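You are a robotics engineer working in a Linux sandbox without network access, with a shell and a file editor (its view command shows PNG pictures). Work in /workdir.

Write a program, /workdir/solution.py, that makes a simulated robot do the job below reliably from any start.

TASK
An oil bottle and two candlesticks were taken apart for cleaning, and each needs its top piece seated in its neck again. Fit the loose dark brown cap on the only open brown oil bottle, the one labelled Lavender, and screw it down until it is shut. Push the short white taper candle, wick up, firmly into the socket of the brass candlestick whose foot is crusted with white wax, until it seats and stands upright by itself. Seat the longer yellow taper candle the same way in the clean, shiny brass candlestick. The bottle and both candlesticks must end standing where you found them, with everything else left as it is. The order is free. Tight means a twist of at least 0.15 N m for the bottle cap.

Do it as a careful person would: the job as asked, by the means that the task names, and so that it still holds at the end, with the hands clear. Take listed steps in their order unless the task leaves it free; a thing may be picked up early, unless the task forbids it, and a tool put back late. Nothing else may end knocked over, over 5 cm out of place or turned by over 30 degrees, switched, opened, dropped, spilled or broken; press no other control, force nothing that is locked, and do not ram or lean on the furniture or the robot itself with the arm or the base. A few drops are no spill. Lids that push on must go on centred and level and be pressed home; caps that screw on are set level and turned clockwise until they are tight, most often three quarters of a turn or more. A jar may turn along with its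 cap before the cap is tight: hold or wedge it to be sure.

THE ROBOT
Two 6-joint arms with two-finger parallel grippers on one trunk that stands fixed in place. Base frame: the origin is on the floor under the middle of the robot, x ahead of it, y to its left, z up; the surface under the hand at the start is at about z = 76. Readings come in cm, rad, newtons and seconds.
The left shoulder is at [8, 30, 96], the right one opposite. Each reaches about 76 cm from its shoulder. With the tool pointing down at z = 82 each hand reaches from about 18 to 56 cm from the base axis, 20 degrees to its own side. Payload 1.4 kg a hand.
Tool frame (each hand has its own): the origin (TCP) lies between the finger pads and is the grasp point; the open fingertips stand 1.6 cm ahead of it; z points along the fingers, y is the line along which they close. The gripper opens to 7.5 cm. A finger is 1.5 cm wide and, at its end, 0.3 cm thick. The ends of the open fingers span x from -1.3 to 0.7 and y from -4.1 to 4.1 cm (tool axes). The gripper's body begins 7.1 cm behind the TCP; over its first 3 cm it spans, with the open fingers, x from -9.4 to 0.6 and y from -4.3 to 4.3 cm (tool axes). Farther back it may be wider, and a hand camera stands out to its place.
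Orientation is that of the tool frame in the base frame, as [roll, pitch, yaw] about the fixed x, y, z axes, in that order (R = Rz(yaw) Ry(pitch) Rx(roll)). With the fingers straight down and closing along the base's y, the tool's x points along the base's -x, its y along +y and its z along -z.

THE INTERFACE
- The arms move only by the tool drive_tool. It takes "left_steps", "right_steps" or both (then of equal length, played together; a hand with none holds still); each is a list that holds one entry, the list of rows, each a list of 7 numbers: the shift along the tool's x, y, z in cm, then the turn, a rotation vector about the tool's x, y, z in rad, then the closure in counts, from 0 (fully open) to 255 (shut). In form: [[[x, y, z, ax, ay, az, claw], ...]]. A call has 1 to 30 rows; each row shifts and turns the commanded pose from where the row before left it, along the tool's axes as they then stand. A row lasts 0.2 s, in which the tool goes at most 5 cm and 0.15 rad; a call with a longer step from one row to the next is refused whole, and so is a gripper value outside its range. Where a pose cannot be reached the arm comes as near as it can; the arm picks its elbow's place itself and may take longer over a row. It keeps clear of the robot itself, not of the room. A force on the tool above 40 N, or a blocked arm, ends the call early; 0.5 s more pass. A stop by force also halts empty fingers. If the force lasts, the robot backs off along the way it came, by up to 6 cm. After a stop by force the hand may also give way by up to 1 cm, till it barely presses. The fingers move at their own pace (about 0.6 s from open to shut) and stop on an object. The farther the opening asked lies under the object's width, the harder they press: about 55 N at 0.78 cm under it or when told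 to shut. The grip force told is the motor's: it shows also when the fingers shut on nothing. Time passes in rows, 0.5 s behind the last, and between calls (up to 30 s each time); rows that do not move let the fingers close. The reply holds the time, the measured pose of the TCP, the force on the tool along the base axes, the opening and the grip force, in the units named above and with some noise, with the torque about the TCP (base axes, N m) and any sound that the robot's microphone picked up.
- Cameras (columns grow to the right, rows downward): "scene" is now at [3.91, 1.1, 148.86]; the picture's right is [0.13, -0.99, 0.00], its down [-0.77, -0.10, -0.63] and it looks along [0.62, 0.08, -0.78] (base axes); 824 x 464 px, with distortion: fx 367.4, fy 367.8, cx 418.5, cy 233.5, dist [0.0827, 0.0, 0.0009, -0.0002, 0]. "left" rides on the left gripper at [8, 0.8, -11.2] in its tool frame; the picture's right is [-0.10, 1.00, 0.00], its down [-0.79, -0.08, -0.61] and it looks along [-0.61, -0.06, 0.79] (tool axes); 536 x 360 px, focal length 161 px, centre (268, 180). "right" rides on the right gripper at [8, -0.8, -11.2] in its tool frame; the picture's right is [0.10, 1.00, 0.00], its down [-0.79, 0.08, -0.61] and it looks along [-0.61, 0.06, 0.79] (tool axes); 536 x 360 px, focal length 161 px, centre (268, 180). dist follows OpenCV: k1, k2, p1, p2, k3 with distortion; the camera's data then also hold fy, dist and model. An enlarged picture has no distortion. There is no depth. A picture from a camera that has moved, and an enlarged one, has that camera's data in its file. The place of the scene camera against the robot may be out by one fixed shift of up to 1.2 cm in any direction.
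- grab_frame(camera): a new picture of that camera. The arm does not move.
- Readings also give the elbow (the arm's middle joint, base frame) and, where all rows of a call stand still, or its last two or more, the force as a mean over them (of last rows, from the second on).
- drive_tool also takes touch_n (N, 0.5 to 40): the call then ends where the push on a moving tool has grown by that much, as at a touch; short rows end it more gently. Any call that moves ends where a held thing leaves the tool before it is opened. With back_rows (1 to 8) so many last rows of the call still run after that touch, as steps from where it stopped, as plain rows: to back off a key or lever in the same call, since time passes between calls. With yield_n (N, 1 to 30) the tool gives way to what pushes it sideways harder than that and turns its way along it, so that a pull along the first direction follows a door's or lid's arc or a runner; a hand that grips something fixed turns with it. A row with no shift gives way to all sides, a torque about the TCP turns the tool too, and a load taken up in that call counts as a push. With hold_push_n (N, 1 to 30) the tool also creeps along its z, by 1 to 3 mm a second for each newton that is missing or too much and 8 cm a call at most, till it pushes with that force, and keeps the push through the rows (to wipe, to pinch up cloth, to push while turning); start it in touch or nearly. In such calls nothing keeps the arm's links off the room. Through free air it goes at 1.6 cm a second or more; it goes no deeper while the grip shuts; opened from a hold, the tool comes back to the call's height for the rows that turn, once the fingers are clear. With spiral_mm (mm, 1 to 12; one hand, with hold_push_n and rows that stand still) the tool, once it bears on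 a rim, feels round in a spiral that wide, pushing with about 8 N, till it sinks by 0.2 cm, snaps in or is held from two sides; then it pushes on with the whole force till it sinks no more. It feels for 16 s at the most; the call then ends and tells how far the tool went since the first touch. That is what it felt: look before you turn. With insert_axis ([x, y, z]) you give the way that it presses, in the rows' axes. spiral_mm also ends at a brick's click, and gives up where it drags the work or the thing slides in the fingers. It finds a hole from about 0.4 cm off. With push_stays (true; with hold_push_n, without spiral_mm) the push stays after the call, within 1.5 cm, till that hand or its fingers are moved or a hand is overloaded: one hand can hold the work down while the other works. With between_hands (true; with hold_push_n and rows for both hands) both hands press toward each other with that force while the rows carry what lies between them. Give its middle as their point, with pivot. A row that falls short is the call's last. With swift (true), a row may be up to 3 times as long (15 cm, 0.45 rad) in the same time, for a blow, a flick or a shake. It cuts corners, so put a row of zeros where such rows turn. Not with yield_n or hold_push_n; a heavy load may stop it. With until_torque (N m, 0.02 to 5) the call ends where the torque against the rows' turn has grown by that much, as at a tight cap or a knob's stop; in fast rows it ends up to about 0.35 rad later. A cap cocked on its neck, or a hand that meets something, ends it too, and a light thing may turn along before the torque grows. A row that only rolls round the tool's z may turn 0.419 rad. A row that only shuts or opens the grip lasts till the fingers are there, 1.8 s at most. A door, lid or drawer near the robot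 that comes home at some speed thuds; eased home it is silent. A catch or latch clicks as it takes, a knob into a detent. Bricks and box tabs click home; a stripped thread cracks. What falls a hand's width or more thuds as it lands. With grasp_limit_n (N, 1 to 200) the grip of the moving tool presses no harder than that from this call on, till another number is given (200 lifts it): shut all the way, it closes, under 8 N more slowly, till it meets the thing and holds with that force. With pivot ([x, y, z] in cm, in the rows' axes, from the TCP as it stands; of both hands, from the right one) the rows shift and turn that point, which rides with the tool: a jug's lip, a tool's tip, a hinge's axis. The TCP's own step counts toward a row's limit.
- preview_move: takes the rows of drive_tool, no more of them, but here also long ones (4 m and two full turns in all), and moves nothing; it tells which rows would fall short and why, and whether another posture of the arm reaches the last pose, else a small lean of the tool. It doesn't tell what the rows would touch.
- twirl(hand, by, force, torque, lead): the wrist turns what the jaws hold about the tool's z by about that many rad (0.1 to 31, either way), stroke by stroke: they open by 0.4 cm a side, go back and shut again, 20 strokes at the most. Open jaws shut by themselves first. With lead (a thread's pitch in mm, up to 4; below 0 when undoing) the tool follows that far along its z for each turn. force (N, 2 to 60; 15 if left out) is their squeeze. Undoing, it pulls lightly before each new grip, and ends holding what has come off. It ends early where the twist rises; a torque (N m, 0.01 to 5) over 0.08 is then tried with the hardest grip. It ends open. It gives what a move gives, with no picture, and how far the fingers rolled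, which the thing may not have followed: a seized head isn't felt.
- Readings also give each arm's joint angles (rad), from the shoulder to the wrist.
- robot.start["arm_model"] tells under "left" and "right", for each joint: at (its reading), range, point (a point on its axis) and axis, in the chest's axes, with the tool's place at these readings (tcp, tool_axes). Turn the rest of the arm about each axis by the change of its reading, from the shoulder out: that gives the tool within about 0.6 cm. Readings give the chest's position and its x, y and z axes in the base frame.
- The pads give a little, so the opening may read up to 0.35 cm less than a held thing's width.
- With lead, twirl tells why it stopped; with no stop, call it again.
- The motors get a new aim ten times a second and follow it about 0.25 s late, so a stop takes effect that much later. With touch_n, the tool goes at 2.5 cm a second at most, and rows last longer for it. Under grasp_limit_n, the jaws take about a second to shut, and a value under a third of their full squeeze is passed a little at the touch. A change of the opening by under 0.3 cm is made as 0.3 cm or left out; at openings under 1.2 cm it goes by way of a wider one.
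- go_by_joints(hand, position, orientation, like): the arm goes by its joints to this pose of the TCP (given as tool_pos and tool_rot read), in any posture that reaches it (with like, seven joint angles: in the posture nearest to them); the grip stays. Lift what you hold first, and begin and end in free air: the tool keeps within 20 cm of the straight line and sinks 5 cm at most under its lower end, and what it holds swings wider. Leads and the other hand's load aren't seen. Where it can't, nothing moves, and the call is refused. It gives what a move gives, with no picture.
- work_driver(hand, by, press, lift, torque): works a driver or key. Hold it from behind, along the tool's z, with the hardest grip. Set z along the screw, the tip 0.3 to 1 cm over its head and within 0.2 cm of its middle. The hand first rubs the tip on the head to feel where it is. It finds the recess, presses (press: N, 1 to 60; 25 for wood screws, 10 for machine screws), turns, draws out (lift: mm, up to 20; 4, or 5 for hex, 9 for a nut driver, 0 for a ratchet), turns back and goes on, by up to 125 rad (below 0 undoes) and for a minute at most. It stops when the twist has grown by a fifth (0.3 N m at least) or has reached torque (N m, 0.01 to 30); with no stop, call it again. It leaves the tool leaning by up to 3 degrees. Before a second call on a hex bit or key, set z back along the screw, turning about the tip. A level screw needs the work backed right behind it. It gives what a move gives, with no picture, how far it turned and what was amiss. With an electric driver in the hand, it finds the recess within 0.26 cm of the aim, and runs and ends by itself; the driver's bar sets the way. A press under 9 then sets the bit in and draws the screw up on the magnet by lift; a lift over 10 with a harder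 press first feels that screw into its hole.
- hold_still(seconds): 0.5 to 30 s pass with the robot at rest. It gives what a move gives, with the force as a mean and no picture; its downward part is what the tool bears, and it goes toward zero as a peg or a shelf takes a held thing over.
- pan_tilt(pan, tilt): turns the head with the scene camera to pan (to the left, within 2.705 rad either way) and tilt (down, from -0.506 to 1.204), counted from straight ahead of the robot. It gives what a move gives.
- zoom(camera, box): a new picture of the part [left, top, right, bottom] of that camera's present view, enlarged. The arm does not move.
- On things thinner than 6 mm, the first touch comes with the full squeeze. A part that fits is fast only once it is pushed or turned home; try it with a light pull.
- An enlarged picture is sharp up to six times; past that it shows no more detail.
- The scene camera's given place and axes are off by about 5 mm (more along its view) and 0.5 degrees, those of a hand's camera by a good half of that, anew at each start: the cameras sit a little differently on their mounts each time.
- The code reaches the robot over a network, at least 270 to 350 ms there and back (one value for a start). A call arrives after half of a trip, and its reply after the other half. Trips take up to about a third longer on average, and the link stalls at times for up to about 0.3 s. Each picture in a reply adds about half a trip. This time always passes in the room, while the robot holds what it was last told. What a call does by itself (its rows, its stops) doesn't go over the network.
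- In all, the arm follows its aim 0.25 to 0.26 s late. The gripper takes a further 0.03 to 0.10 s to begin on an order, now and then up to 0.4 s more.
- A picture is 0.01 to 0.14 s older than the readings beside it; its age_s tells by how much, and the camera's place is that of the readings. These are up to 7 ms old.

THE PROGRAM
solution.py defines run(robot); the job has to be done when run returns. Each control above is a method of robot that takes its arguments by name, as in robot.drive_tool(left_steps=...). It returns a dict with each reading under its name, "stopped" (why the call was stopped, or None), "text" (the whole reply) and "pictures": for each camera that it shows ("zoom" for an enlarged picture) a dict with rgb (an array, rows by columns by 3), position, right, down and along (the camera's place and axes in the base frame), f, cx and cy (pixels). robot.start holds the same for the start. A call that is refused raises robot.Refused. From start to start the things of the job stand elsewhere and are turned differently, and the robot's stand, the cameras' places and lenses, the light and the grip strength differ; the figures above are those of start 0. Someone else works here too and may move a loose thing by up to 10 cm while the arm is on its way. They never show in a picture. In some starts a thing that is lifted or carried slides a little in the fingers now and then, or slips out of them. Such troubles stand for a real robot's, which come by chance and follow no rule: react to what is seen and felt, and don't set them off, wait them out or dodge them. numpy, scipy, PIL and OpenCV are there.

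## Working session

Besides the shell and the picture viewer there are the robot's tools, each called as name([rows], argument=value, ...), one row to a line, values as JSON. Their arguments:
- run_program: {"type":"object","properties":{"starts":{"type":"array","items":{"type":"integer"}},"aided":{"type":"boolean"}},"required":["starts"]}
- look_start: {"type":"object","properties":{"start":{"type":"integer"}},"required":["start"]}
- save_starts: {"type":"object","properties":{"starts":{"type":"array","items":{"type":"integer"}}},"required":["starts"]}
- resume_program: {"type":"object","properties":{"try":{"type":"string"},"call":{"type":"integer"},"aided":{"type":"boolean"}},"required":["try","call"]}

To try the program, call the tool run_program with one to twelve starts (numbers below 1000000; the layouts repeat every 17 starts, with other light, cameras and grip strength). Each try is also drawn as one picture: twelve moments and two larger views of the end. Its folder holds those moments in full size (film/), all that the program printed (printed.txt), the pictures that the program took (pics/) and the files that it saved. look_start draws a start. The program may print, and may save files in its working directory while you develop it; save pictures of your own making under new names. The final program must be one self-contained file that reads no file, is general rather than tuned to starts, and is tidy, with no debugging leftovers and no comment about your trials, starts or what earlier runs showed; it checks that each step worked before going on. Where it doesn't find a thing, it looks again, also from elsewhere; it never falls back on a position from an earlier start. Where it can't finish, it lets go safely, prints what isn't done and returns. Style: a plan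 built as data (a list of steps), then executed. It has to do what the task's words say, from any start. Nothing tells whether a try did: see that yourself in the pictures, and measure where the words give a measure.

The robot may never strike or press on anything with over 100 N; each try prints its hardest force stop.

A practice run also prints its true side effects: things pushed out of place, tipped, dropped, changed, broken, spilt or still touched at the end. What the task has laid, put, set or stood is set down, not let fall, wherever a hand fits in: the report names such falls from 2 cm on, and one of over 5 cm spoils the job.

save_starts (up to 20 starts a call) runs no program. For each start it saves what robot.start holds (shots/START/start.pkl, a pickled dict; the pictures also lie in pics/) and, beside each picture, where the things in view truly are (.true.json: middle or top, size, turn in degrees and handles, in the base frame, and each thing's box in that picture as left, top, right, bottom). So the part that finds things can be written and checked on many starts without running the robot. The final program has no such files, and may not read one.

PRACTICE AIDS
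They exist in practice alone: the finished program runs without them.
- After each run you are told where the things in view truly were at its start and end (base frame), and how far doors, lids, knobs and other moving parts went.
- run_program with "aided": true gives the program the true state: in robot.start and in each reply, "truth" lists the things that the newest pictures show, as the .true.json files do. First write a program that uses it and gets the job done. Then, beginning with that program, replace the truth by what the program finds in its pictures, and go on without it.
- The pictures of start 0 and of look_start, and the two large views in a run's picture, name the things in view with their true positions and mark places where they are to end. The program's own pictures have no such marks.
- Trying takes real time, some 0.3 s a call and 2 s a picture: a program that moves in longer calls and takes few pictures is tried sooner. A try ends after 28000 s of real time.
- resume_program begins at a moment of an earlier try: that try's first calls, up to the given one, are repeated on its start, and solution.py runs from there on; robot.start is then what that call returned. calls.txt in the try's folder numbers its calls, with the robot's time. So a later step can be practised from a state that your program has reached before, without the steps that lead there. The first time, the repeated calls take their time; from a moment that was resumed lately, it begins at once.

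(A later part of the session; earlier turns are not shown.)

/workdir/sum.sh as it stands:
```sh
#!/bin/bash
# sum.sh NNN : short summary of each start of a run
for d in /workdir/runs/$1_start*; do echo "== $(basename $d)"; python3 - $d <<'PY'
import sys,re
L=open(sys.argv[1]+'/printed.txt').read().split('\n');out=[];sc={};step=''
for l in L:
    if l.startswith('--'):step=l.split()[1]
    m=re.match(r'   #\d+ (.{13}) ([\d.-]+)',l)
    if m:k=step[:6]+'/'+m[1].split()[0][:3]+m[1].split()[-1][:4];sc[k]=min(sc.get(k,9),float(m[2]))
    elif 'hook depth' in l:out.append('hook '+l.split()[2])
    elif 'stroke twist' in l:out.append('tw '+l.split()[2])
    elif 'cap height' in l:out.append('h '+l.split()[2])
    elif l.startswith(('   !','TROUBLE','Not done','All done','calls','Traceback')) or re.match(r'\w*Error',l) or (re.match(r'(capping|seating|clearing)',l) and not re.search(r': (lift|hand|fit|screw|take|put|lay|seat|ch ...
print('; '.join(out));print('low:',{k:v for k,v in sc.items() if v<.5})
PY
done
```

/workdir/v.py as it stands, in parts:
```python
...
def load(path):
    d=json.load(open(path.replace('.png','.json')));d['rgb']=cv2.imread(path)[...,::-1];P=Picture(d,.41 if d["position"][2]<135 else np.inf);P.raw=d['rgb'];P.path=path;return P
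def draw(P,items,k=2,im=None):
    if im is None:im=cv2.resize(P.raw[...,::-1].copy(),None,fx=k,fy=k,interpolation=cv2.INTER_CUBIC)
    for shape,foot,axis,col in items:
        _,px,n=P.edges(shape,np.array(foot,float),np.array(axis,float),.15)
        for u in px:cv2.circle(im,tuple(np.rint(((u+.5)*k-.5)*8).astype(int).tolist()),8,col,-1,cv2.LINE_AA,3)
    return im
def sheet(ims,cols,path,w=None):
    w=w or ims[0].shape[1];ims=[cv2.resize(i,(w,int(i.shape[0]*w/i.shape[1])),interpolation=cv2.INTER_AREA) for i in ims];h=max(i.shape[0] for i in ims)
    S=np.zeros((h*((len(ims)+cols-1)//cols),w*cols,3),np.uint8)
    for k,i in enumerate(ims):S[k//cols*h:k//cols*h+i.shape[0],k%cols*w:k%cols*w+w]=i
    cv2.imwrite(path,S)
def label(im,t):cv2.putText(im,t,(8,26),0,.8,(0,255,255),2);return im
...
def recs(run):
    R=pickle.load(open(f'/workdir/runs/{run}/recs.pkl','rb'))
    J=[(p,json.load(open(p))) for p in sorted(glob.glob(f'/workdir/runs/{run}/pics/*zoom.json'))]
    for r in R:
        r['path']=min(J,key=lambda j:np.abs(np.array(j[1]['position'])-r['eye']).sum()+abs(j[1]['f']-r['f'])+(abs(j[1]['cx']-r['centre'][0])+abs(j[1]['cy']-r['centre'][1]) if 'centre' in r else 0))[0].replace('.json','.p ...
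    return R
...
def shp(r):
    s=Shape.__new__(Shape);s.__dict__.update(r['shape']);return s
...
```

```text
truly, at the end (base frame, cm): lavender oil bottle middle [45.1, 10.0, 80.0], turned 139.0 degrees; white taper candle middle [56.1, 22.0, 93.8], turned -34.0 degrees; waxy candlestick socket top [56.0, 22.0, 89.6], turned -89.0 degrees; yellow taper candle middle [56.1, -13.0, 96.1], turned -137.0 degrees; brass candlestick socket top [56.0, -13.0, 89.6], turned -97.0 degrees; renewal card middle [61.9, 59.9, 76.2], its own corners [[55.2, 65.3, 76.1], [54.5, 55.6, 76.1], [68.6, 54.5, 76.1], [69.4, 64.2, 76.1]], 100% lying open; shelter card middle [61.4, 46.1, 76.2], its own corners [[54.0, 50.5, 76.1], [54.6, 40.8, 76.1], [68.8, 41.7, 76.1], [68.2, 51.4, 76.1]], 100% lying open; rain card middle [61.5, 45.9, 76.1], its own corners [[54.1, 50.3, 76.1], [54.7, 40.6, 76.1], [68.9, 41.6, 76.1], [68.2, 51.3, 76.1]], 100% lying open; purple stone middle [62.5, 46.0, 77.0], turned 145.0 degrees; pink stone middle [63.0, 60.0, 77.0], turned -74.0 degrees; marbled listen card middle [62.5, -51.5, 76.1], its own corners [[54.9, -47.4, 76.0], [55.9, -57.1, 76.0], [70.1, -55.6, 76.0], [69.1, -45.9, 76.0]], 100% lying open; trust card middle [62.0, -37.6, 76.9], its own corners [[54.8, -32.9, 76.8], [55.0, -42.5, 76.8], [69.2, -42.3, 76.9], [69.0, -32.6, 76.9]], 100% lying open; moss card middle [62.0, -37.5, 76.8], its own corners [[54.8, -32.8, 76.8], [55.0, -42.5, 76.8], [69.2, -42.2, 76.8], [69.0, -32.5, 76.8]], 100% lying open; breeze card middle [62.0, -37.5, 76.8], its own corners [[54.7, -32.9, 76.7], [55.0, -42.5, 76.7], [69.2, -42.1, 76.7], [68.9, -32.5, 76.7]], 100% lying open; orchard card middle [62.0, -37.5, 76.7], its own corners [[54.8, -32.8, 76.7],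 [55.0, -42.5, 76.7], [69.2, -42.2, 76.7], [69.0, -32.5, 76.7]], 100% lying open; gate card middle [62.0, -37.5, 76.7], its own corners [[54.9, -32.8, 76.6], [55.0, -42.4, 76.6], [69.2, -42.2, 76.6], [69.1, -32.5, 76.6]], 100% lying open
truly, parts that move: lighter trigger slides from 0 (shut) to 9 (open) mm: -0 at the start, -0 to -0 on the way, -0 at the end
                                                                                                                                                                                                                                                                                                                                                                                                                                                                                                                                                                                                                                                                                                                                                                                                                                                                                                                                                                                                                                                                                                                                                                                                                                                                                                                                                                                                                                                                                                                                                                                                                                                                                                                                                                                                                                                                                                                                                                                                                                                                                                                 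                                                                                                                                                                                                                                                                                                                                                                                                                                                                                 .

start 106: the program ran to its end; ended at 408 s after 210 calls; force stops 0; side effects: none; picture: runs/034_start106/film.png
truly, at the start (base frame, cm): lavender oil bottle middle [42.8, 1.6, 80.0], turned -8.0 degrees; white taper candle middle [40.7, 30.0, 77.0], turned -90.0 degrees; waxy candlestick socket top [56.0, 22.0, 89.6], turned -89.0 degrees; yellow taper candle middle [38.5, -21.0, 77.0], turned -90.0 degrees; brass candlestick socket top [56.0, -13.0, 89.6], turned -97.0 degrees; waxy candlestick middle [56.0, 22.0, 83.9], turned -90.0 degrees; bottle cap middle [39.0, 13.0, 77.1], turned -90.0 degrees; brass candlestick middle [56.0, -13.0, 83.9], turned -90.0 degrees; trust card middle [62.0, -37.6, 76.9], its own corners [[54.8, -32.9, 76.8], [55.0, -42.5, 76.8], [69.2, -42.3, 76.9], [69.0, -32.6, 76.9]], 100% lying open; shelter card middle [61.4, 46.1, 76.2], its own corners [[54.0, 50.5, 76.1], [54.6, 40.8, 76.1], [68.8, 41.7, 76.1], [68.2, 51.4, 76.1]], 100% lying open; marbled listen card middle [62.5, -51.5, 76.1], its own corners [[54.9, -47.4, 76.0], [55.9, -57.1, 76.0], [70.1, -55.6, 76.0], [69.1, -45.9, 76.0]], 100% lying open; lighter trigger middle [75.4, -33.4, 76.9], slid to -0.0 (shut 0.0, open 0.9); marbled begin card middle [61.4, 0.9, 76.1], its own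 corners [[55.5, 7.1, 76.0], [53.4, -2.4, 76.0], [67.3, -5.4, 76.0], [69.3, 4.1, 76.1]], 100% lying open; candle lighter middle [75.7, -36.2, 76.9], turned -90.0 degrees; renewal card middle [61.9, 59.9, 76.2], its own corners [[55.2, 65.3, 76.1], [54.5, 55.6, 76.1], [68.6, 54.5, 76.1], [69.4, 64.2, 76.1]], 100% lying open; marbled breathe card middle [64.4, 2.3, 76.0], its own corners [[56.7, 6.1, 76.0], [58.1, -3.5, 76.0], [72.1, -1.5, 76.0], [70.7, 8.1, 76.0]], 100% lying open
truly, at the end (base frame, cm): lavender oil bottle middle [42.7, 2.1, 80.0], turned -7.0 degrees; white taper candle middle [56.0, 22.0, 93.8], turned 118.0 degrees; waxy candlestick socket top [56.0, 22.0, 89.6], turned -88.0 degrees; yellow taper candle middle [55.8, -13.1, 96.1], turned 107.0 degrees; brass candlestick socket top [55.8, -13.1, 89.6], turned -97.0 degrees; renewal card middle [61.9, 59.9, 76.2], its own corners [[55.2, 65.3, 76.1], [54.5, 55.6, 76.1], [68.6, 54.5, 76.1], [69.4, 64.2, 76.1]], 100% lying open; shelter card middle [61.4, 46.1, 76.2], its own corners [[54.0, 50.5, 76.1], [54.6, 40.8, 76.1], [68.8, 41.7, 76.1], [68.2, 51.4, 76.1]], 100% lying open; rain card middle [61.5, 45.9, 76.1], its own corners [[54.1, 50.3, 76.1], [54.7, 40.6, 76.1], [68.9, 41.6, 76.1], [68.2, 51.3, 76.1]], 100% lying open; marbled listen card middle [62.5, -51.5, 76.1], its own corners [[54.9, -47.4, 76.0], [55.9, -57.1, 76.0], [70.1, -55.6, 76.0], [69.1, -45.9, 76.0]], 100% lying open; pink stone middle [63.0, 60.0, 77.0], turned -74.0 degrees; purple stone middle [62.5, 46.0, 77.0], turned 145.0 degrees
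truly, parts that move: lighter trigger slides from 0 (shut) to 9 (open) mm: -0 at the start, -0 to -0 on the way, -0 at the end
                                                                                                                                                                                                                                                                                                                                                                                                                                                                                                                                                                                                                                                                                                                                                                                                                                                                                                                                                                                                                                                                                                                                                                                                                                                                                                                                                                                                                                                                                                                                                                                                                                                                                                                                                                                                                                                                                                                                                                                                                                                                                                                                                                                                                                                                                                                                                               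                                                                                                                                                                                                                                   .

start 107: the program ran to its end; ended at 475 s after 245 calls; force stops 0; side effects: none; picture: runs/034_start107/film.png
truly, at the start (base frame, cm): lavender oil bottle middle [47.8, 1.0, 80.0], turned -134.0 degrees; white taper candle middle [45.7, 25.0, 77.0], turned -90.0 degrees; waxy candlestick socket top [61.0, 17.0, 89.6], turned -89.0 degrees; yellow taper candle middle [43.5, -26.0, 77.0], turned -90.0 degrees; brass candlestick socket top [61.0, -18.0, 89.6], turned -97.0 degrees; bottle cap middle [44.0, 8.0, 77.1], turned -90.0 degrees; brass candlestick middle [61.0, -18.0, 83.9], turned -90.0 degrees; waxy candlestick middle [61.0, 17.0, 83.9], turned -90.0 degrees; shelter card middle [66.4, 41.1, 76.2], its own corners [[59.0, 45.5, 76.1], [59.6, 35.8, 76.1], [73.8, 36.7, 76.1], [73.2, 46.4, 76.1]], 100% lying open; rain card middle [66.5, 40.9, 76.1], its own corners [[59.1, 45.3, 76.1], [59.7, 35.6, 76.1], [73.9, 36.6, 76.1], [73.2, 46.3, 76.1]], 100% lying open; purple stone middle [67.5, 41.0, 77.0], turned 145.0 degrees; trust card middle [67.0, -42.6, 76.9], its own corners [[59.8, -37.9, 76.8], [60.0, -47.5, 76.8], [74.2, -47.3, 76.9], [74.0, -37.6, 76.9]], 100% lying open; renewal card middle [66.9, 54.9, 76.2], its own corners [[60.2, 60.3, 76.1], [59.5, 50.6, 76.1], [73.6, 49.5, 76.1], [74.4, 59.2, 76.1]], 100% lying open; marbled begin card middle [66.4, -4.1, 76.1], its own corners [[60.5, 2.1, 76.0], [58.4, -7.4, 76.0], [72.3, -10.4, 76.0], [74.3, -0.9, 76.1]], 100% lying open; pink stone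 middle [68.0, 55.0, 77.0], turned -74.0 degrees; marbled listen card middle [67.5, -56.5, 76.1], its own corners [[59.9, -52.4, 76.0], [60.9, -62.1, 76.0], [75.1, -60.6, 76.0], [74.1, -50.9, 76.0]], 100% lying open
truly, at the end (base frame, cm): lavender oil bottle middle [47.1, 1.6, 80.0], turned -137.0 degrees; white taper candle middle [61.1, 17.0, 93.8], turned -76.0 degrees; waxy candlestick socket top [61.0, 17.0, 89.6], turned -89.0 degrees; yellow taper candle middle [61.0, -18.0, 96.1], turned 109.0 degrees; brass candlestick socket top [61.0, -18.0, 89.6], turned -97.0 degrees
                                                                                                                                                                                                                                                                                                                                                                                                                                                                                                                                                                                                                                                                                                                                                                                                                                                                                                                                                                                                                                                                                                                                                                                                                                                                                                                                                                                                                                                                                                                                                                                                                                                                                                                                                                                                                                                                        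                                                                                                                                                                                                                                                                                                                                                                                                                                                                                                                                                                                                                                                                                                                          .

start 108: the program ran to its end; ended at 415 s after 218 calls; force stops 0; side effects: none; picture: runs/034_start108/film.png
truly, at the start (base frame, cm): lavender oil bottle middle [50.4, 4.6, 80.0], turned -53.0 degrees; white taper candle middle [45.7, 25.0, 77.0], turned -90.0 degrees; waxy candlestick socket top [61.0, 17.0, 89.6], turned -89.0 degrees; yellow taper candle middle [43.5, -26.0, 77.0], turned -90.0 degrees; brass candlestick socket top [61.0, -18.0, 89.6], turned -97.0 degrees; bottle cap middle [44.0, 8.0, 77.1], turned -90.0 degrees; brass candlestick middle [61.0, -18.0, 83.9], turned -90.0 degrees; waxy candlestick middle [61.0, 17.0, 83.9], turned -90.0 degrees; shelter card middle [66.4, 41.1, 76.2], its own corners [[59.0, 45.5, 76.1], [59.6, 35.8, 76.1], [73.8, 36.7, 76.1], [73.2, 46.4, 76.1]], 100% lying open; purple stone middle [67.5, 41.0, 77.0], turned 145.0 degrees; trust card middle [67.0, -42.6, 76.9], its own corners [[59.8, -37.9, 76.8], [60.0, -47.5, 76.8], [74.2, -47.3, 76.9], [74.0, -37.6, 76.9]], 100% lying open; renewal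 card middle [66.9, 54.9, 76.2], its own corners [[60.2, 60.3, 76.1], [59.5, 50.6, 76.1], [73.6, 49.5, 76.1], [74.4, 59.2, 76.1]], 100% lying open; marbled begin card middle [66.4, -4.1, 76.1], its own corners [[60.5, 2.1, 76.0], [58.4, -7.4, 76.0], [72.3, -10.4, 76.0], [74.3, -0.9, 76.1]], 100% lying open; pink stone middle [68.0, 55.0, 77.0], turned -74.0 degrees; marbled listen card middle [67.5, -56.5, 76.1], its own corners [[59.9, -52.4, 76.0], [60.9, -62.1, 76.0], [75.1, -60.6, 76.0], [74.1, -50.9, 76.0]], 100% lying open; marbled breathe card middle [69.4, -2.7, 76.0], its own corners [[61.7, 1.1, 76.0], [63.1, -8.5, 76.0], [77.1, -6.5, 76.0], [75.7, 3.1, 76.0]], 100% lying open
truly, at the end (base frame, cm): lavender oil bottle middle [50.0, 5.2, 80.0], turned -56.0 degrees; white taper candle middle [61.1, 17.0, 93.8], turned 76.0 degrees; waxy candlestick socket top [61.0, 17.0, 89.6], turned -88.0 degrees; yellow taper candle middle [61.0, -18.0, 96.1], turned 105.0 degrees; brass candlestick socket top [61.0, -18.0, 89.6], turned -97.0 degrees
truly, parts that move: lighter trigger slides from 0 (shut) to 9 (open) mm: -0 at the start, -0 to -0 on the way, -0 at the end
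                                                                                                                                                                                                                                                                                                                                                                                                                                                                                                                                                                                                                                                                                                                                                                                                                                                                                                                                                                                                                                                                                                                                                                                                                                                                                                                                                                                                                                                                                                                                                                                                                                                                                                                                                                                                                                                                                                                                                                                                                                                                                                                                                                                                                                                                                                                                                                                                                                                                                                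                                                                                                  .

start 109: the program ran to its end; ended at 644 s after 318 calls; force stops 0; side effects: none; picture: runs/034_start109/film.png
truly, at the start (base frame, cm): lavender oil bottle middle [60.1, 8.3, 80.0], turned -8.0 degrees; white taper candle middle [50.7, 30.0, 77.0], turned -90.0 degrees; waxy candlestick socket top [66.0, 22.0, 89.6], turned -89.0 degrees; yellow taper candle middle [48.5, -21.0, 77.0], turned -90.0 degrees; brass candlestick socket top [66.0, -13.0, 89.6], turned -97.0 degrees; bottle cap middle [49.0, 13.0, 77.1], turned -90.0 degrees; waxy candlestick middle [66.0, 22.0, 83.9], turned -90.0 degrees; brass candlestick middle [66.0, -13.0, 83.9], turned -90.0 degrees; trust card middle [72.0, -37.6, 76.9], its own corners [[64.8, -32.9, 76.8], [65.0, -42.5, 76.8], [79.2, -42.3, 76.9], [79.0, -32.6, 76.9]], 100% lying open; shelter card middle [71.4, 46.1, 76.2], its own corners [[64.0, 50.5, 76.1], [64.6, 40.8, 76.1], [78.8, 41.7, 76.1], [78.2, 51.4, 76.1]], 100% lying open; purple stone middle [72.5, 46.0, 77.0], turned 145.0 degrees; marbled listen card middle [72.5, -51.5, 76.1], its own corners [[64.9, -47.4, 76.0], [65.9, -57.1, 76.0], [80.1, -55.6, 76.0], [79.1, -45.9, 76.0]], 100% lying open; marbled begin card middle [71.4, 0.9, 76.1], its own corners [[65.5, 7.1, 76.0], [63.4, -2.4, 76.0], [77.3, -5.4, 76.0], [79.3, 4.1, 76.1]], 100% lying open
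truly, at the end (base frame, cm): lavender oil bottle middle [59.5, 8.3, 80.0], turned -10.0 degrees; white taper candle middle [66.0, 22.0, 93.8], turned -34.0 degrees; waxy candlestick socket top [66.0, 22.0, 89.6], turned -88.0 degrees; yellow taper candle middle [51.0, -20.1, 77.0], turned 3.0 degrees; brass candlestick socket top [66.0, -13.0, 89.6], turned -97.0 degrees
                                                                                                                                                                                                                                                                                                                                                                                                                                                                                                                                                                                                                                                                                                                                                                                                                                                                                                                                                                                                                                                                                                                                                                                                                                                                                                                                                                                                                                                                                                                                                                                                                                                                                                                                                                                                                                                                                                                                                                                                                                                                                                   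                                                                                                                                                                                                                                                                                                                                                                                                                                                                                               .

start 110: the program ran to its end; ended at 471 s after 237 calls; force stops 0; side effects: none; picture: runs/034_start110/film.png
truly, at the start (base frame, cm): lavender oil bottle middle [44.8, -3.1, 80.0], turned -21.0 degrees; white taper candle middle [40.7, 30.0, 77.0], turned -90.0 degrees; waxy candlestick socket top [56.0, 22.0, 89.6], turned -89.0 degrees; yellow taper candle middle [38.5, -21.0, 77.0], turned -90.0 degrees; brass candlestick socket top [56.0, -13.0, 89.6], turned -97.0 degrees; waxy candlestick middle [56.0, 22.0, 83.9], turned -90.0 degrees; bottle cap middle [39.0, 13.0, 77.1], turned -90.0 degrees; brass candlestick middle [56.0, -13.0, 83.9], turned -90.0 degrees; trust card middle [62.0, -37.6, 76.9], its own corners [[54.8, -32.9, 76.8], [55.0, -42.5, 76.8], [69.2, -42.3, 76.9], [69.0, -32.6, 76.9]], 100% lying open; shelter card middle [61.4, 46.1, 76.2], its own corners [[54.0, 50.5, 76.1], [54.6, 40.8, 76.1], [68.8, 41.7, 76.1], [68.2, 51.4, 76.1]], 100% lying open; marbled listen card middle [62.5, -51.5, 76.1], its own corners [[54.9, -47.4, 76.0], [55.9, -57.1, 76.0], [70.1, -55.6, 76.0], [69.1, -45.9, 76.0]], 100% lying open; lighter trigger middle [75.4, -33.4, 76.9], slid to -0.0 (shut 0.0, open 0.9); marbled begin card middle [61.4, 0.9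, 76.1], its own corners [[55.5, 7.1, 76.0], [53.4, -2.4, 76.0], [67.3, -5.4, 76.0], [69.3, 4.1, 76.1]], 100% lying open; candle lighter middle [75.7, -36.2, 76.9], turned -90.0 degrees; marbled breathe card middle [64.4, 2.3, 76.0], its own corners [[56.7, 6.1, 76.0], [58.1, -3.5, 76.0], [72.1, -1.5, 76.0], [70.7, 8.1, 76.0]], 100% lying open; renewal card middle [61.9, 59.9, 76.2], its own corners [[55.2, 65.3, 76.1], [54.5, 55.6, 76.1], [68.6, 54.5, 76.1], [69.4, 64.2, 76.1]], 100% lying open
truly, at the end (base frame, cm): lavender oil bottle middle [44.6, -2.9, 80.0], turned -33.0 degrees; white taper candle middle [56.0, 22.0, 93.8], turned -90.0 degrees; waxy candlestick socket top [56.0, 22.0, 89.6], turned -88.0 degrees; yellow taper candle middle [56.1, -12.9, 96.1], turned 104.0 degrees; brass candlestick socket top [56.0, -13.0, 89.6], turned -97.0 degrees; renewal card middle [61.9, 59.9, 76.2], its own corners [[55.2, 65.3, 76.1], [54.5, 55.6, 76.1], [68.6, 54.5, 76.1], [69.4, 64.2, 76.1]], 100% lying open; shelter card middle [61.4, 46.1, 76.2], its own corners [[54.0, 50.5, 76.1], [54.6, 40.8, 76.1], [68.8, 41.7, 76.1], [68.2, 51.4, 76.1]], 100% lying open; rain card middle [61.5, 45.9, 76.1], its own corners [[54.1, 50.3, 76.1], [54.7, 40.6, 76.1], [68.9, 41.6, 76.1], [68.2, 51.3, 76.1]], 100% lying open; purple stone middle [62.5, 46.0, 77.0], turned 145.0 degrees; pink stone middle [63.0, 60.0, 77.0], turned -74.0 degrees; marbled listen card middle [62.5, -51.5, 76.1], its own corners [[54.9, -47.4, 76.0], [55.9, -57.1, 76.0], [70.1, -55.6, 76.0], [69.1, -45.9, 76.0]], 100% lying open
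truly, parts that move: lighter trigger slides from 0 (shut) to 9 (open) mm: -0 at the start, -0 to -0 on the way, -0 at the end
                                                                                                                                                                                                                                                                                                                                                                                                                                                                                                                                                                                                                                                                                                                                                                                                                                                                                                                                                                                                                                                                                                                                                                                                                                                                                                                                                                                                                                                                                                                                                                                                                                                                                                                                                                                                                                                                                                                                                                                                                                                                                                                                                                                                                                                                                                                                                               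                                                                                                                                                                                                                                   .

start 111: the program ran to its end; ended at 451 s after 232 calls; force stops 0; side effects: none; picture: runs/034_start111/film.png
truly, at the start (base frame, cm): lavender oil bottle middle [50.9, 1.2, 80.0], turned -73.0 degrees; white taper candle middle [40.7, 30.0, 77.0], turned -90.0 degrees; waxy candlestick socket top [56.0, 22.0, 89.6], turned -89.0 degrees; yellow taper candle middle [38.5, -21.0, 77.0], turned -90.0 degrees; brass candlestick socket top [56.0, -13.0, 89.6], turned -97.0 degrees; waxy candlestick middle [56.0, 22.0, 83.9], turned -90.0 degrees; bottle cap middle [39.0, 13.0, 77.1], turned -90.0 degrees; brass candlestick middle [56.0, -13.0, 83.9], turned -90.0 degrees; trust card middle [62.0, -37.6, 76.9], its own corners [[54.8, -32.9, 76.8], [55.0, -42.5, 76.8], [69.2, -42.3, 76.9], [69.0, -32.6, 76.9]], 100% lying open; shelter card middle [61.4, 46.1, 76.2], its own corners [[54.0, 50.5, 76.1], [54.6, 40.8, 76.1], [68.8, 41.7, 76.1], [68.2, 51.4, 76.1]], 100% lying open; marbled listen card middle [62.5, -51.5, 76.1], its own corners [[54.9, -47.4, 76.0], [55.9, -57.1, 76.0], [70.1, -55.6, 76.0], [69.1, -45.9, 76.0]], 100% lying open; lighter trigger middle [75.4, -33.4, 76.9], slid to -0.0 (shut 0.0, open 0.9); marbled begin card middle [61.4, 0.9, 76.1], its own corners [[55.5, 7.1, 76.0], [53.4, -2.4, 76.0], [67.3, -5.4, 76.0], [69.3, 4.1, 76.1]], 100% lying open; candle lighter middle [75.7, -36.2, 76.9], turned -90.0 degrees; renewal card middle [61.9, 59.9, 76.2], its own corners [[55.2, 65.3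, 76.1], [54.5, 55.6, 76.1], [68.6, 54.5, 76.1], [69.4, 64.2, 76.1]], 100% lying open; jasper chip middle [76.6, 24.7, 76.3], turned -70.0 degrees
truly, at the end (base frame, cm): lavender oil bottle middle [50.4, 1.6, 80.0], turned -74.0 degrees; white taper candle middle [56.0, 22.0, 93.8], turned 72.0 degrees; waxy candlestick socket top [56.0, 22.0, 89.6], turned -88.0 degrees; yellow taper candle middle [56.0, -13.0, 96.1], turned 113.0 degrees; brass candlestick socket top [56.0, -13.0, 89.6], turned -97.0 degrees; renewal card middle [61.9, 59.9, 76.2], its own corners [[55.2, 65.3, 76.1], [54.5, 55.6, 76.1], [68.6, 54.5, 76.1], [69.4, 64.2, 76.1]], 100% lying open; shelter card middle [61.4, 46.1, 76.2], its own corners [[54.0, 50.5, 76.1], [54.6, 40.8, 76.1], [68.8, 41.7, 76.1], [68.2, 51.4, 76.1]], 100% lying open; rain card middle [61.5, 45.9, 76.1], its own corners [[54.1, 50.3, 76.1], [54.7, 40.6, 76.1], [68.9, 41.6, 76.1], [68.2, 51.3, 76.1]], 100% lying open; marbled listen card middle [62.5, -51.5, 76.1], its own corners [[54.9, -47.4, 76.0], [55.9, -57.1, 76.0], [70.1, -55.6, 76.0], [69.1, -45.9, 76.0]], 100% lying open; purple stone middle [62.5, 46.0, 77.0], turned 145.0 degrees; pink stone middle [63.0, 60.0, 77.0], turned -74.0 degrees; trust card middle [62.0, -37.6, 76.9], its own corners [[54.8, -32.9, 76.8], [55.0, -42.5, 76.8], [69.2, -42.3, 76.9], [69.0, -32.6, 76.9]], 100% lying open; moss card middle [62.0, -37.5, 76.8], its own corners [[54.8, -32.8, 76.8], [55.0, -42.5, 76.8], [69.2, -42.2, 76.8], [69.0, -32.5, 76.8]], 100% lying open; breeze card middle [62.0, -37.5, 76.8], its own corners [[54.7, -32.9, 76.7], [55.0, -42.5, 76.7], [69.2, -42.1, 76.7], [68.9, -32.5, 76.7]], 100% lying open; orchard card middle [62.0, -37.5, 76.7], its own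 corners [[54.8, -32.8, 76.7], [55.0, -42.5, 76.7], [69.2, -42.2, 76.7], [69.0, -32.5, 76.7]], 100% lying open; gate card middle [62.0, -37.5, 76.7], its own corners [[54.9, -32.8, 76.6], [55.0, -42.4, 76.6], [69.2, -42.2, 76.6], [69.1, -32.5, 76.6]], 100% lying open
truly, parts that move: lighter trigger slides from 0 (shut) to 9 (open) mm: -0 at the start, -0 to -0 on the way, -0 at the end
                                                                                                                                                                                                                                                                                                                                                                                                                                                                                                                                                                                                                                                                                                                                                                                                                                                                                                                                                                                                                                                                                                                                                                                                                                                                                                                                                                                                                                                                                                                                                                                                                                                                                                                                                                                                                                                                                                                                                                                                                                                                                   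                                                                                                                                                                                                                                                                                                                                                                                                                                                                                                               .

start 112: the program ran to its end; ended at 484 s after 248 calls; force stops 0; side effects: none; picture: runs/034_start112/film.png
truly, at the start (base frame, cm): lavender oil bottle middle [42.1, -7.8, 80.0], turned -35.0 degrees; white taper candle middle [40.7, 25.0, 77.0], turned -90.0 degrees; waxy candlestick socket top [56.0, 17.0, 89.6], turned -89.0 degrees; yellow taper candle middle [38.5, -26.0, 77.0], turned -90.0 degrees; brass candlestick socket top [56.0, -18.0, 89.6], turned -97.0 degrees; brass candlestick middle [56.0, -18.0, 83.9], turned -90.0 degrees; waxy candlestick middle [56.0, 17.0, 83.9], turned -90.0 degrees; bottle cap middle [39.0, 8.0, 77.1], turned -90.0 degrees; shelter card middle [61.4, 41.1, 76.2], its own corners [[54.0, 45.5, 76.1], [54.6, 35.8, 76.1], [68.8, 36.7, 76.1], [68.2, 46.4, 76.1]], 100% lying open; rain card middle [61.5, 40.9, 76.1], its own corners [[54.1, 45.3, 76.1], [54.7, 35.6, 76.1], [68.9, 36.6, 76.1], [68.2, 46.3, 76.1]], 100% lying open; purple stone middle [62.5, 41.0, 77.0], turned 145.0 degrees; trust card middle [62.0, -42.6, 76.9], its own corners [[54.8, -37.9, 76.8], [55.0, -47.5, 76.8], [69.2, -47.3, 76.9], [69.0, -37.6, 76.9]], 100% lying open; renewal card middle [61.9, 54.9, 76.2], its own corners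 [[55.2, 60.3, 76.1], [54.5, 50.6, 76.1], [68.6, 49.5, 76.1], [69.4, 59.2, 76.1]], 100% lying open; thaw card middle [62.0, 55.0, 76.0], its own corners [[55.3, 60.4, 76.0], [54.5, 50.7, 76.0], [68.6, 49.5, 76.0], [69.5, 59.2, 76.0]], 100% lying open; marbled begin card middle [61.4, -4.1, 76.1], its own corners [[55.5, 2.1, 76.0], [53.4, -7.4, 76.0], [67.3, -10.4, 76.0], [69.3, -0.9, 76.1]], 100% lying open; pink stone middle [63.0, 55.0, 77.0], turned -74.0 degrees
truly, at the end (base frame, cm): lavender oil bottle middle [41.4, -6.8, 80.0], turned -44.0 degrees; white taper candle middle [56.0, 17.0, 93.8], turned 77.0 degrees; waxy candlestick socket top [56.0, 17.0, 89.6], turned -88.0 degrees; yellow taper candle middle [56.0, -18.0, 96.1], turned -79.0 degrees; brass candlestick socket top [56.0, -18.0, 89.6], turned -97.0 degrees; renewal card middle [61.9, 54.9, 76.2], its own corners [[55.2, 60.3, 76.1], [54.5, 50.6, 76.1], [68.6, 49.5, 76.1], [69.4, 59.2, 76.1]], 100% lying open; thaw card middle [62.0, 55.0, 76.0], its own corners [[55.3, 60.4, 76.0], [54.5, 50.7, 76.0], [68.6, 49.5, 76.0], [69.5, 59.2, 76.0]], 100% lying open; marbled listen card middle [62.5, -56.5, 76.1], its own corners [[54.9, -52.4, 76.0], [55.9, -62.1, 76.0], [70.1, -60.6, 76.0], [69.1, -50.9, 76.0]], 100% lying open; pink stone middle [63.0, 55.0, 77.0], turned -74.0 degrees; trust card middle [62.0, -42.6, 76.9], its own corners [[54.8, -37.9, 76.8], [55.0, -47.5, 76.8], [69.2, -47.3, 76.9], [69.0, -37.6, 76.9]], 100% lying open; moss card middle [62.0, -42.5, 76.8], its own corners [[54.8, -37.8, 76.8], [55.0, -47.5, 76.8], [69.2, -47.2, 76.8], [69.0, -37.5, 76.8]], 100% lying open; breeze card middle [62.0, -42.5, 76.8], its own corners [[54.7, -37.9, 76.7], [55.0, -47.5, 76.7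], [69.2, -47.1, 76.7], [68.9, -37.5, 76.7]], 100% lying open; orchard card middle [62.0, -42.5, 76.7], its own corners [[54.8, -37.8, 76.7], [55.0, -47.5, 76.7], [69.2, -47.2, 76.7], [69.0, -37.5, 76.7]], 100% lying open; gate card middle [62.0, -42.5, 76.7], its own corners [[54.9, -37.8, 76.6], [55.0, -47.4, 76.6], [69.2, -47.2, 76.6], [69.1, -37.5, 76.6]], 100% lying open; tide card middle [62.0, -42.5, 76.6], its own corners [[54.8, -37.8, 76.6], [55.0, -47.5, 76.6], [69.2, -47.2, 76.6], [69.0, -37.5, 76.6]], 100% lying open; ember card middle [61.9, -42.5, 76.5], its own corners [[54.8, -37.7, 76.4], [54.9, -47.4, 76.4], [69.1, -47.2, 76.5], [69.0, -37.5, 76.4]], 100% lying open
                                                                                                                                                                                                                                                                                                                                                                                                                                                                                                                                                                                                                                                                                                                                                                                                                                                                                                                                                                                                                                                                                                                                                                                                                                                                                                                                                                                                                                                                                                                                                                                                                                                                                                                                                                          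                                                                                                                                                                                                                                                                                                                                                                                                                                                                                                                                                                                                                                                                                                                                                                                                                        .
```

```bash
cd /workdir && ./sum.sh 034 | sed 's/<check_candle> //g'
```

```text
== 034_start101
hook 0.90; h 6.95; tw 0.04; tw 0.04; tw 0.40; h 6.52; h 6.55; hook 0.88; hook 1.46; All done.; calls 209 pics 50
low: {'lift_c/yelcand': 0.49}
== 034_start102
hook 1.20; h 6.86; tw 0.05; tw 0.09; tw 0.68; h 6.50; h 6.58; hook 1.32; hook 1.35; All done.; calls 206 pics 50
low: {'lift_c/yelcand': 0.47}
== 034_start103
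hook 1.33; h 6.88; tw 0.06; tw 0.05; tw 0.43; h 6.53; h 6.55; hook 1.14; <seat_candle> the right arm does not reach [ 66.  -13.6  97.2]; <seat_candle> the right arm does not reach [ 65.4 -13.6  98.7]; <seat_candle> the right arm does not reach [ 65.4 -13.6  98.7]; <seat_candle> the right arm does not reach [ 65.4 -13.6  98.7]; <seat_candle> the right arm does not reach [ 65.4 -13.6  98.7]; <seat_candle> the right arm does not reach [ 65.4 -13.6  98.7]; <seat_candle> the right arm does not reach [ 65.4 -13.6  98.7]; <seat_candle> the right arm does not reach [ 65.4 -13.6  98.7]; <seat_candle> the right arm does not reach [ 65.4 -13.6  98.7]; <seat_candle> the right arm does not reach [ 65.4 -13.6  98.7]; <seat_candle> clearing the hands: the right arm does not reach [ 65.4 -13.6  98.7]; <seat_candle> clearing the hands: the right arm does not reach [ 65.4 -13.6  98.7]; <seat_candle> clearing the hands: the right arm does not reach [ 65.4 -13.6  98.7]; <seat_candle> clearing the hands: the right arm does not reach [ 65.4 -13.6  98.7]; <seat_candle> clearing the hands: the right arm does not reach [ 65.4 -13.6  98.7]; <seat_candle> Not done: seating the yellow candle; <seat_candle> calls 197 pics 48
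low: {}
== 034_start104
hook 1.02; h 6.83; tw 0.03; tw 0.05; tw 0.60; h 6.47; h 6.56; hook 0.96; <search> the white candle is not seen standing in its socket; <search> the white candle is not seen standing in its socket; hook 1.12; <search> the yellow candle is not seen standing in its socket; All done.; calls 276 pics 106
low: {'turn_c/whicand': 0.45, 'seat_c/yelcand': 0.35}
== 034_start105
<hand_over> ! 23 row 5: left the tool [43.17 11.64 91.28] [ 26.36 -54.5   98.02]; <hand_over> ; hook 1.20; h 6.97; tw 0.07; tw -0.01; tw 0.43; h 6.50; h 6.57; hook 1.23; <lift_candle> ! 208 row 5: left the tool [26.44 54.7  97.96] [ 39.31 -22.75  81.19]; <lift_candle> ; hook 1.39; All done.; calls 242 pics 66
low: {}
== 034_start106
hook 0.99; h 6.92; tw 0.05; tw 0.11; tw 0.43; h 6.53; h 6.54; hook 1.22; hook 1.07; All done.; calls 210 pics 50
low: {'lift_c/yelcand': 0.45}
== 034_start107
<search> ! 22 row 6: left the tool [48.12  0.14 87.51] [ 26.37 -54.51  98.09]; <search> ; hook 1.42; h 6.88; tw 0.02; tw 0.05; tw 0.40; h 6.54; h 6.56; <turn_candle> the white candle is not seen where it was; hook 1.38; hook 1.39; All done.; calls 245 pics 68
low: {'turn_c/whicand': 0.05}
== 034_start108
hook 0.04; hook 1.11; h 6.83; tw 0.08; tw 0.05; tw 0.51; h 6.49; h 6.53; hook 1.21; hook 1.34; All done.; calls 218 pics 52
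low: {}
== 034_start109
hook 0.23; hook 0.11; hook 0.18; hook 1.42; h 6.84; tw 0.07; tw 0.09; tw 0.48; h 6.48; h 6.55; <turn_candle> the white candle is not seen where it was; hook 1.28; <seat_candle> the right arm does not reach [ 66.  -13.3  99.8]; <seat_candle> the right arm does not reach [ 66.  -13.3  99.9]; <seat_candle> the right arm does not reach [ 65.9 -13.5  99.7]; <seat_candle> the right arm does not reach [ 65.9 -13.5  99.7]; <seat_candle> the right arm does not reach [ 66.2 -13.7  99.8]; <seat_candle> Not done: seating the yellow candle; <seat_candle> calls 318 pics 78
low: {'turn_c/whicand': 0.04, 'lift_c/yelcand': 0.45}
== 034_start110
hook 0.34; hook 1.30; h 6.81; tw 0.11; tw 0.16; tw 0.38; h 6.48; h 6.53; <turn_candle> the white candle is not seen where it was; hook 1.13; hook 1.18; All done.; calls 237 pics 60
low: {'turn_c/whicand': 0.04}
== 034_start111
hook 1.46; h 6.89; tw 0.05; tw 0.05; tw 0.03; tw 0.43; h 6.56; h 6.53; <turn_candle> the white candle is not seen where it was; hook 1.08; hook 1.19; All done.; calls 232 pics 59
low: {'fit_ca/oilbott': 0.49, 'turn_c/whicand': 0.28}
== 034_start112
<search> ! 23 row 6: left the tool [42.36 -7.61 86.86] [ 26.3  -54.53  98.11]; <search> ; hook 1.31; h 6.88; tw 0.06; tw 0.08; tw 0.48; h 6.49; h 6.53; hook 1.19; <turn_candle> the yellow candle is not seen where it was; <turn_candle> ! 211 row 29: left the tool [26.7  54.66 98.61] [ 36.95 -18.3   80.69]; <turn_candle> ; hook 1.34; All done.; calls 248 pics 70
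low: {'turn_c/yelcand': 0.07}
```

```bash
cd /workdir; grep -E -A3 '^-- check_candle' runs/034_start104/printed.txt | cut -c1-160; python3 - <<'EOF'
from v import *
ims=[]
R=[r for r in recs('034_start104') if r['step']=='check_candle' and r['doubt'][0]<.2]
A=recs('034_start104')
for r in [R[0],R[2],R[3]]:
    rs=[x for x in A if x['n']==r['n']];P=load(r['path']);im=draw(P,[(shp(x),x['out'][1],x['out'][2],(0,255,0)) for x in rs]);ims.append(label(im[:,400:1250].copy(),f"#{r['n']} "+' '.join('%.2f'%x['out'][0] for x in rs)))
for run,st,th in (('034_start104','seat_candle',.4),('034_start111','turn_candle',.3),('034_start104','turn_candle',.46)):
    r=[r for r in recs(run) if r['step']==st and r['out'][0]<th and r['eye'][2]<135][0];print(run,r['n'],r['doubt'][0],r['true']['centre'])
    P=load(r['path']);im=draw(P,[(shp(r),r['out'][1],r['out'][2],(0,255,0))]);ims.append(label(im[:,180:900].copy(),f"{run[-3:]} #{r['n']} {r['out'][0]:.2f}"))
sheet(ims,3,'view/a.png',450)
EOF
```

```text
-- check_candle call 172 t 333.0
   $176 waxy candlest 0.05 mid [58.05 23.07 83.9 ] moved [-2.79  1.65 -0.  ] lean [-0.1  0. ] turned 0.1 | [61.0, 22.0, 83.9] y-90 t0
-- search call 176 t 338.6
   $178 white candle  0.40 mid [ 40.35 -18.82  77.05] moved [-0.35  0.   -0.  ] lean [-1.4  0. ] turned 1.8 | [61.0, 22.0, 93.8] y47 t0
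--
-- check_candle call 185 t 338.6
   $188 waxy candlest 0.04 mid [60.64 23.45 83.9 ] moved [-0.2   2.03  0.  ] lean [0. 0.] turned 0.0 | [61.0, 22.0, 83.9] y-90 t0
-- search call 188 t 361.1
   $190 shiny candles 0.58 mid [ 60.59 -10.76  83.9 ] moved [-0.07 -0.09  0.  ] lean [-0.2 -0.1] turned 0.1 | [61.0, -13.0, 83.9] y-90 t0
--
-- check_candle call 199 t 361.1
   $202 waxy candlest 0.61 mid [60.47 24.6  83.9 ] moved [-0.   -0.02  0.  ] lean [ 0.1 -0.2] turned 0.2 | [61.0, 22.0, 83.9] y-90 t0
   $202 white candle  0.58 mid [60.51 24.51 94.  ] moved [ 0.03 -0.07  0.15] lean [-0.4 -0.3] turned 0.5 | [61.0, 22.0, 93.8] y47 t0
   $205 shiny candles 0.56 mid [ 60.58 -10.77  83.9 ] moved [-0.01 -0.01  0.  ] lean [-0.1  0. ] turned 0.1 | [61.0, -13.0, 83.9] y-90 t0
--
-- check_candle call 264 t 513.3
   $268 shiny candles 0.42 mid [ 60.55 -10.75  83.9 ] moved [-0.04  2.08  0.  ] lean [-0.  0.] turned 0.0 | [61.0, -13.0, 83.9] y-90 t0
   $268 yellow candle 0.33 mid [ 60.54 -10.81  96.3 ] moved [-0.01 -0.07  0.2 ] lean [-0.2 -1.7] turned 1.7 | [60.9, -13.0, 96.1] y-62 t180
-- search call 268 t 519.6
--
-- check_candle call 273 t 519.6
   $276 shiny candles 0.55 mid [ 60.56 -10.76  83.9 ] moved [ 0.   -0.01  0.  ] lean [-0.1  0. ] turned 0.1 | [61.0, -13.0, 83.9] y-90 t0
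   $276 yellow candle 0.33 mid [ 60.56 -10.76  96.3 ] moved [0.01 0.   0.19] lean [0.3 1. ] turned 1.0 | [60.9, -13.0, 96.1] y-62 t180
clearing the hands: parkTraceback (most recent call last):
  File "<stdin>", line 5, in <module>
IndexError: list index out of range
```

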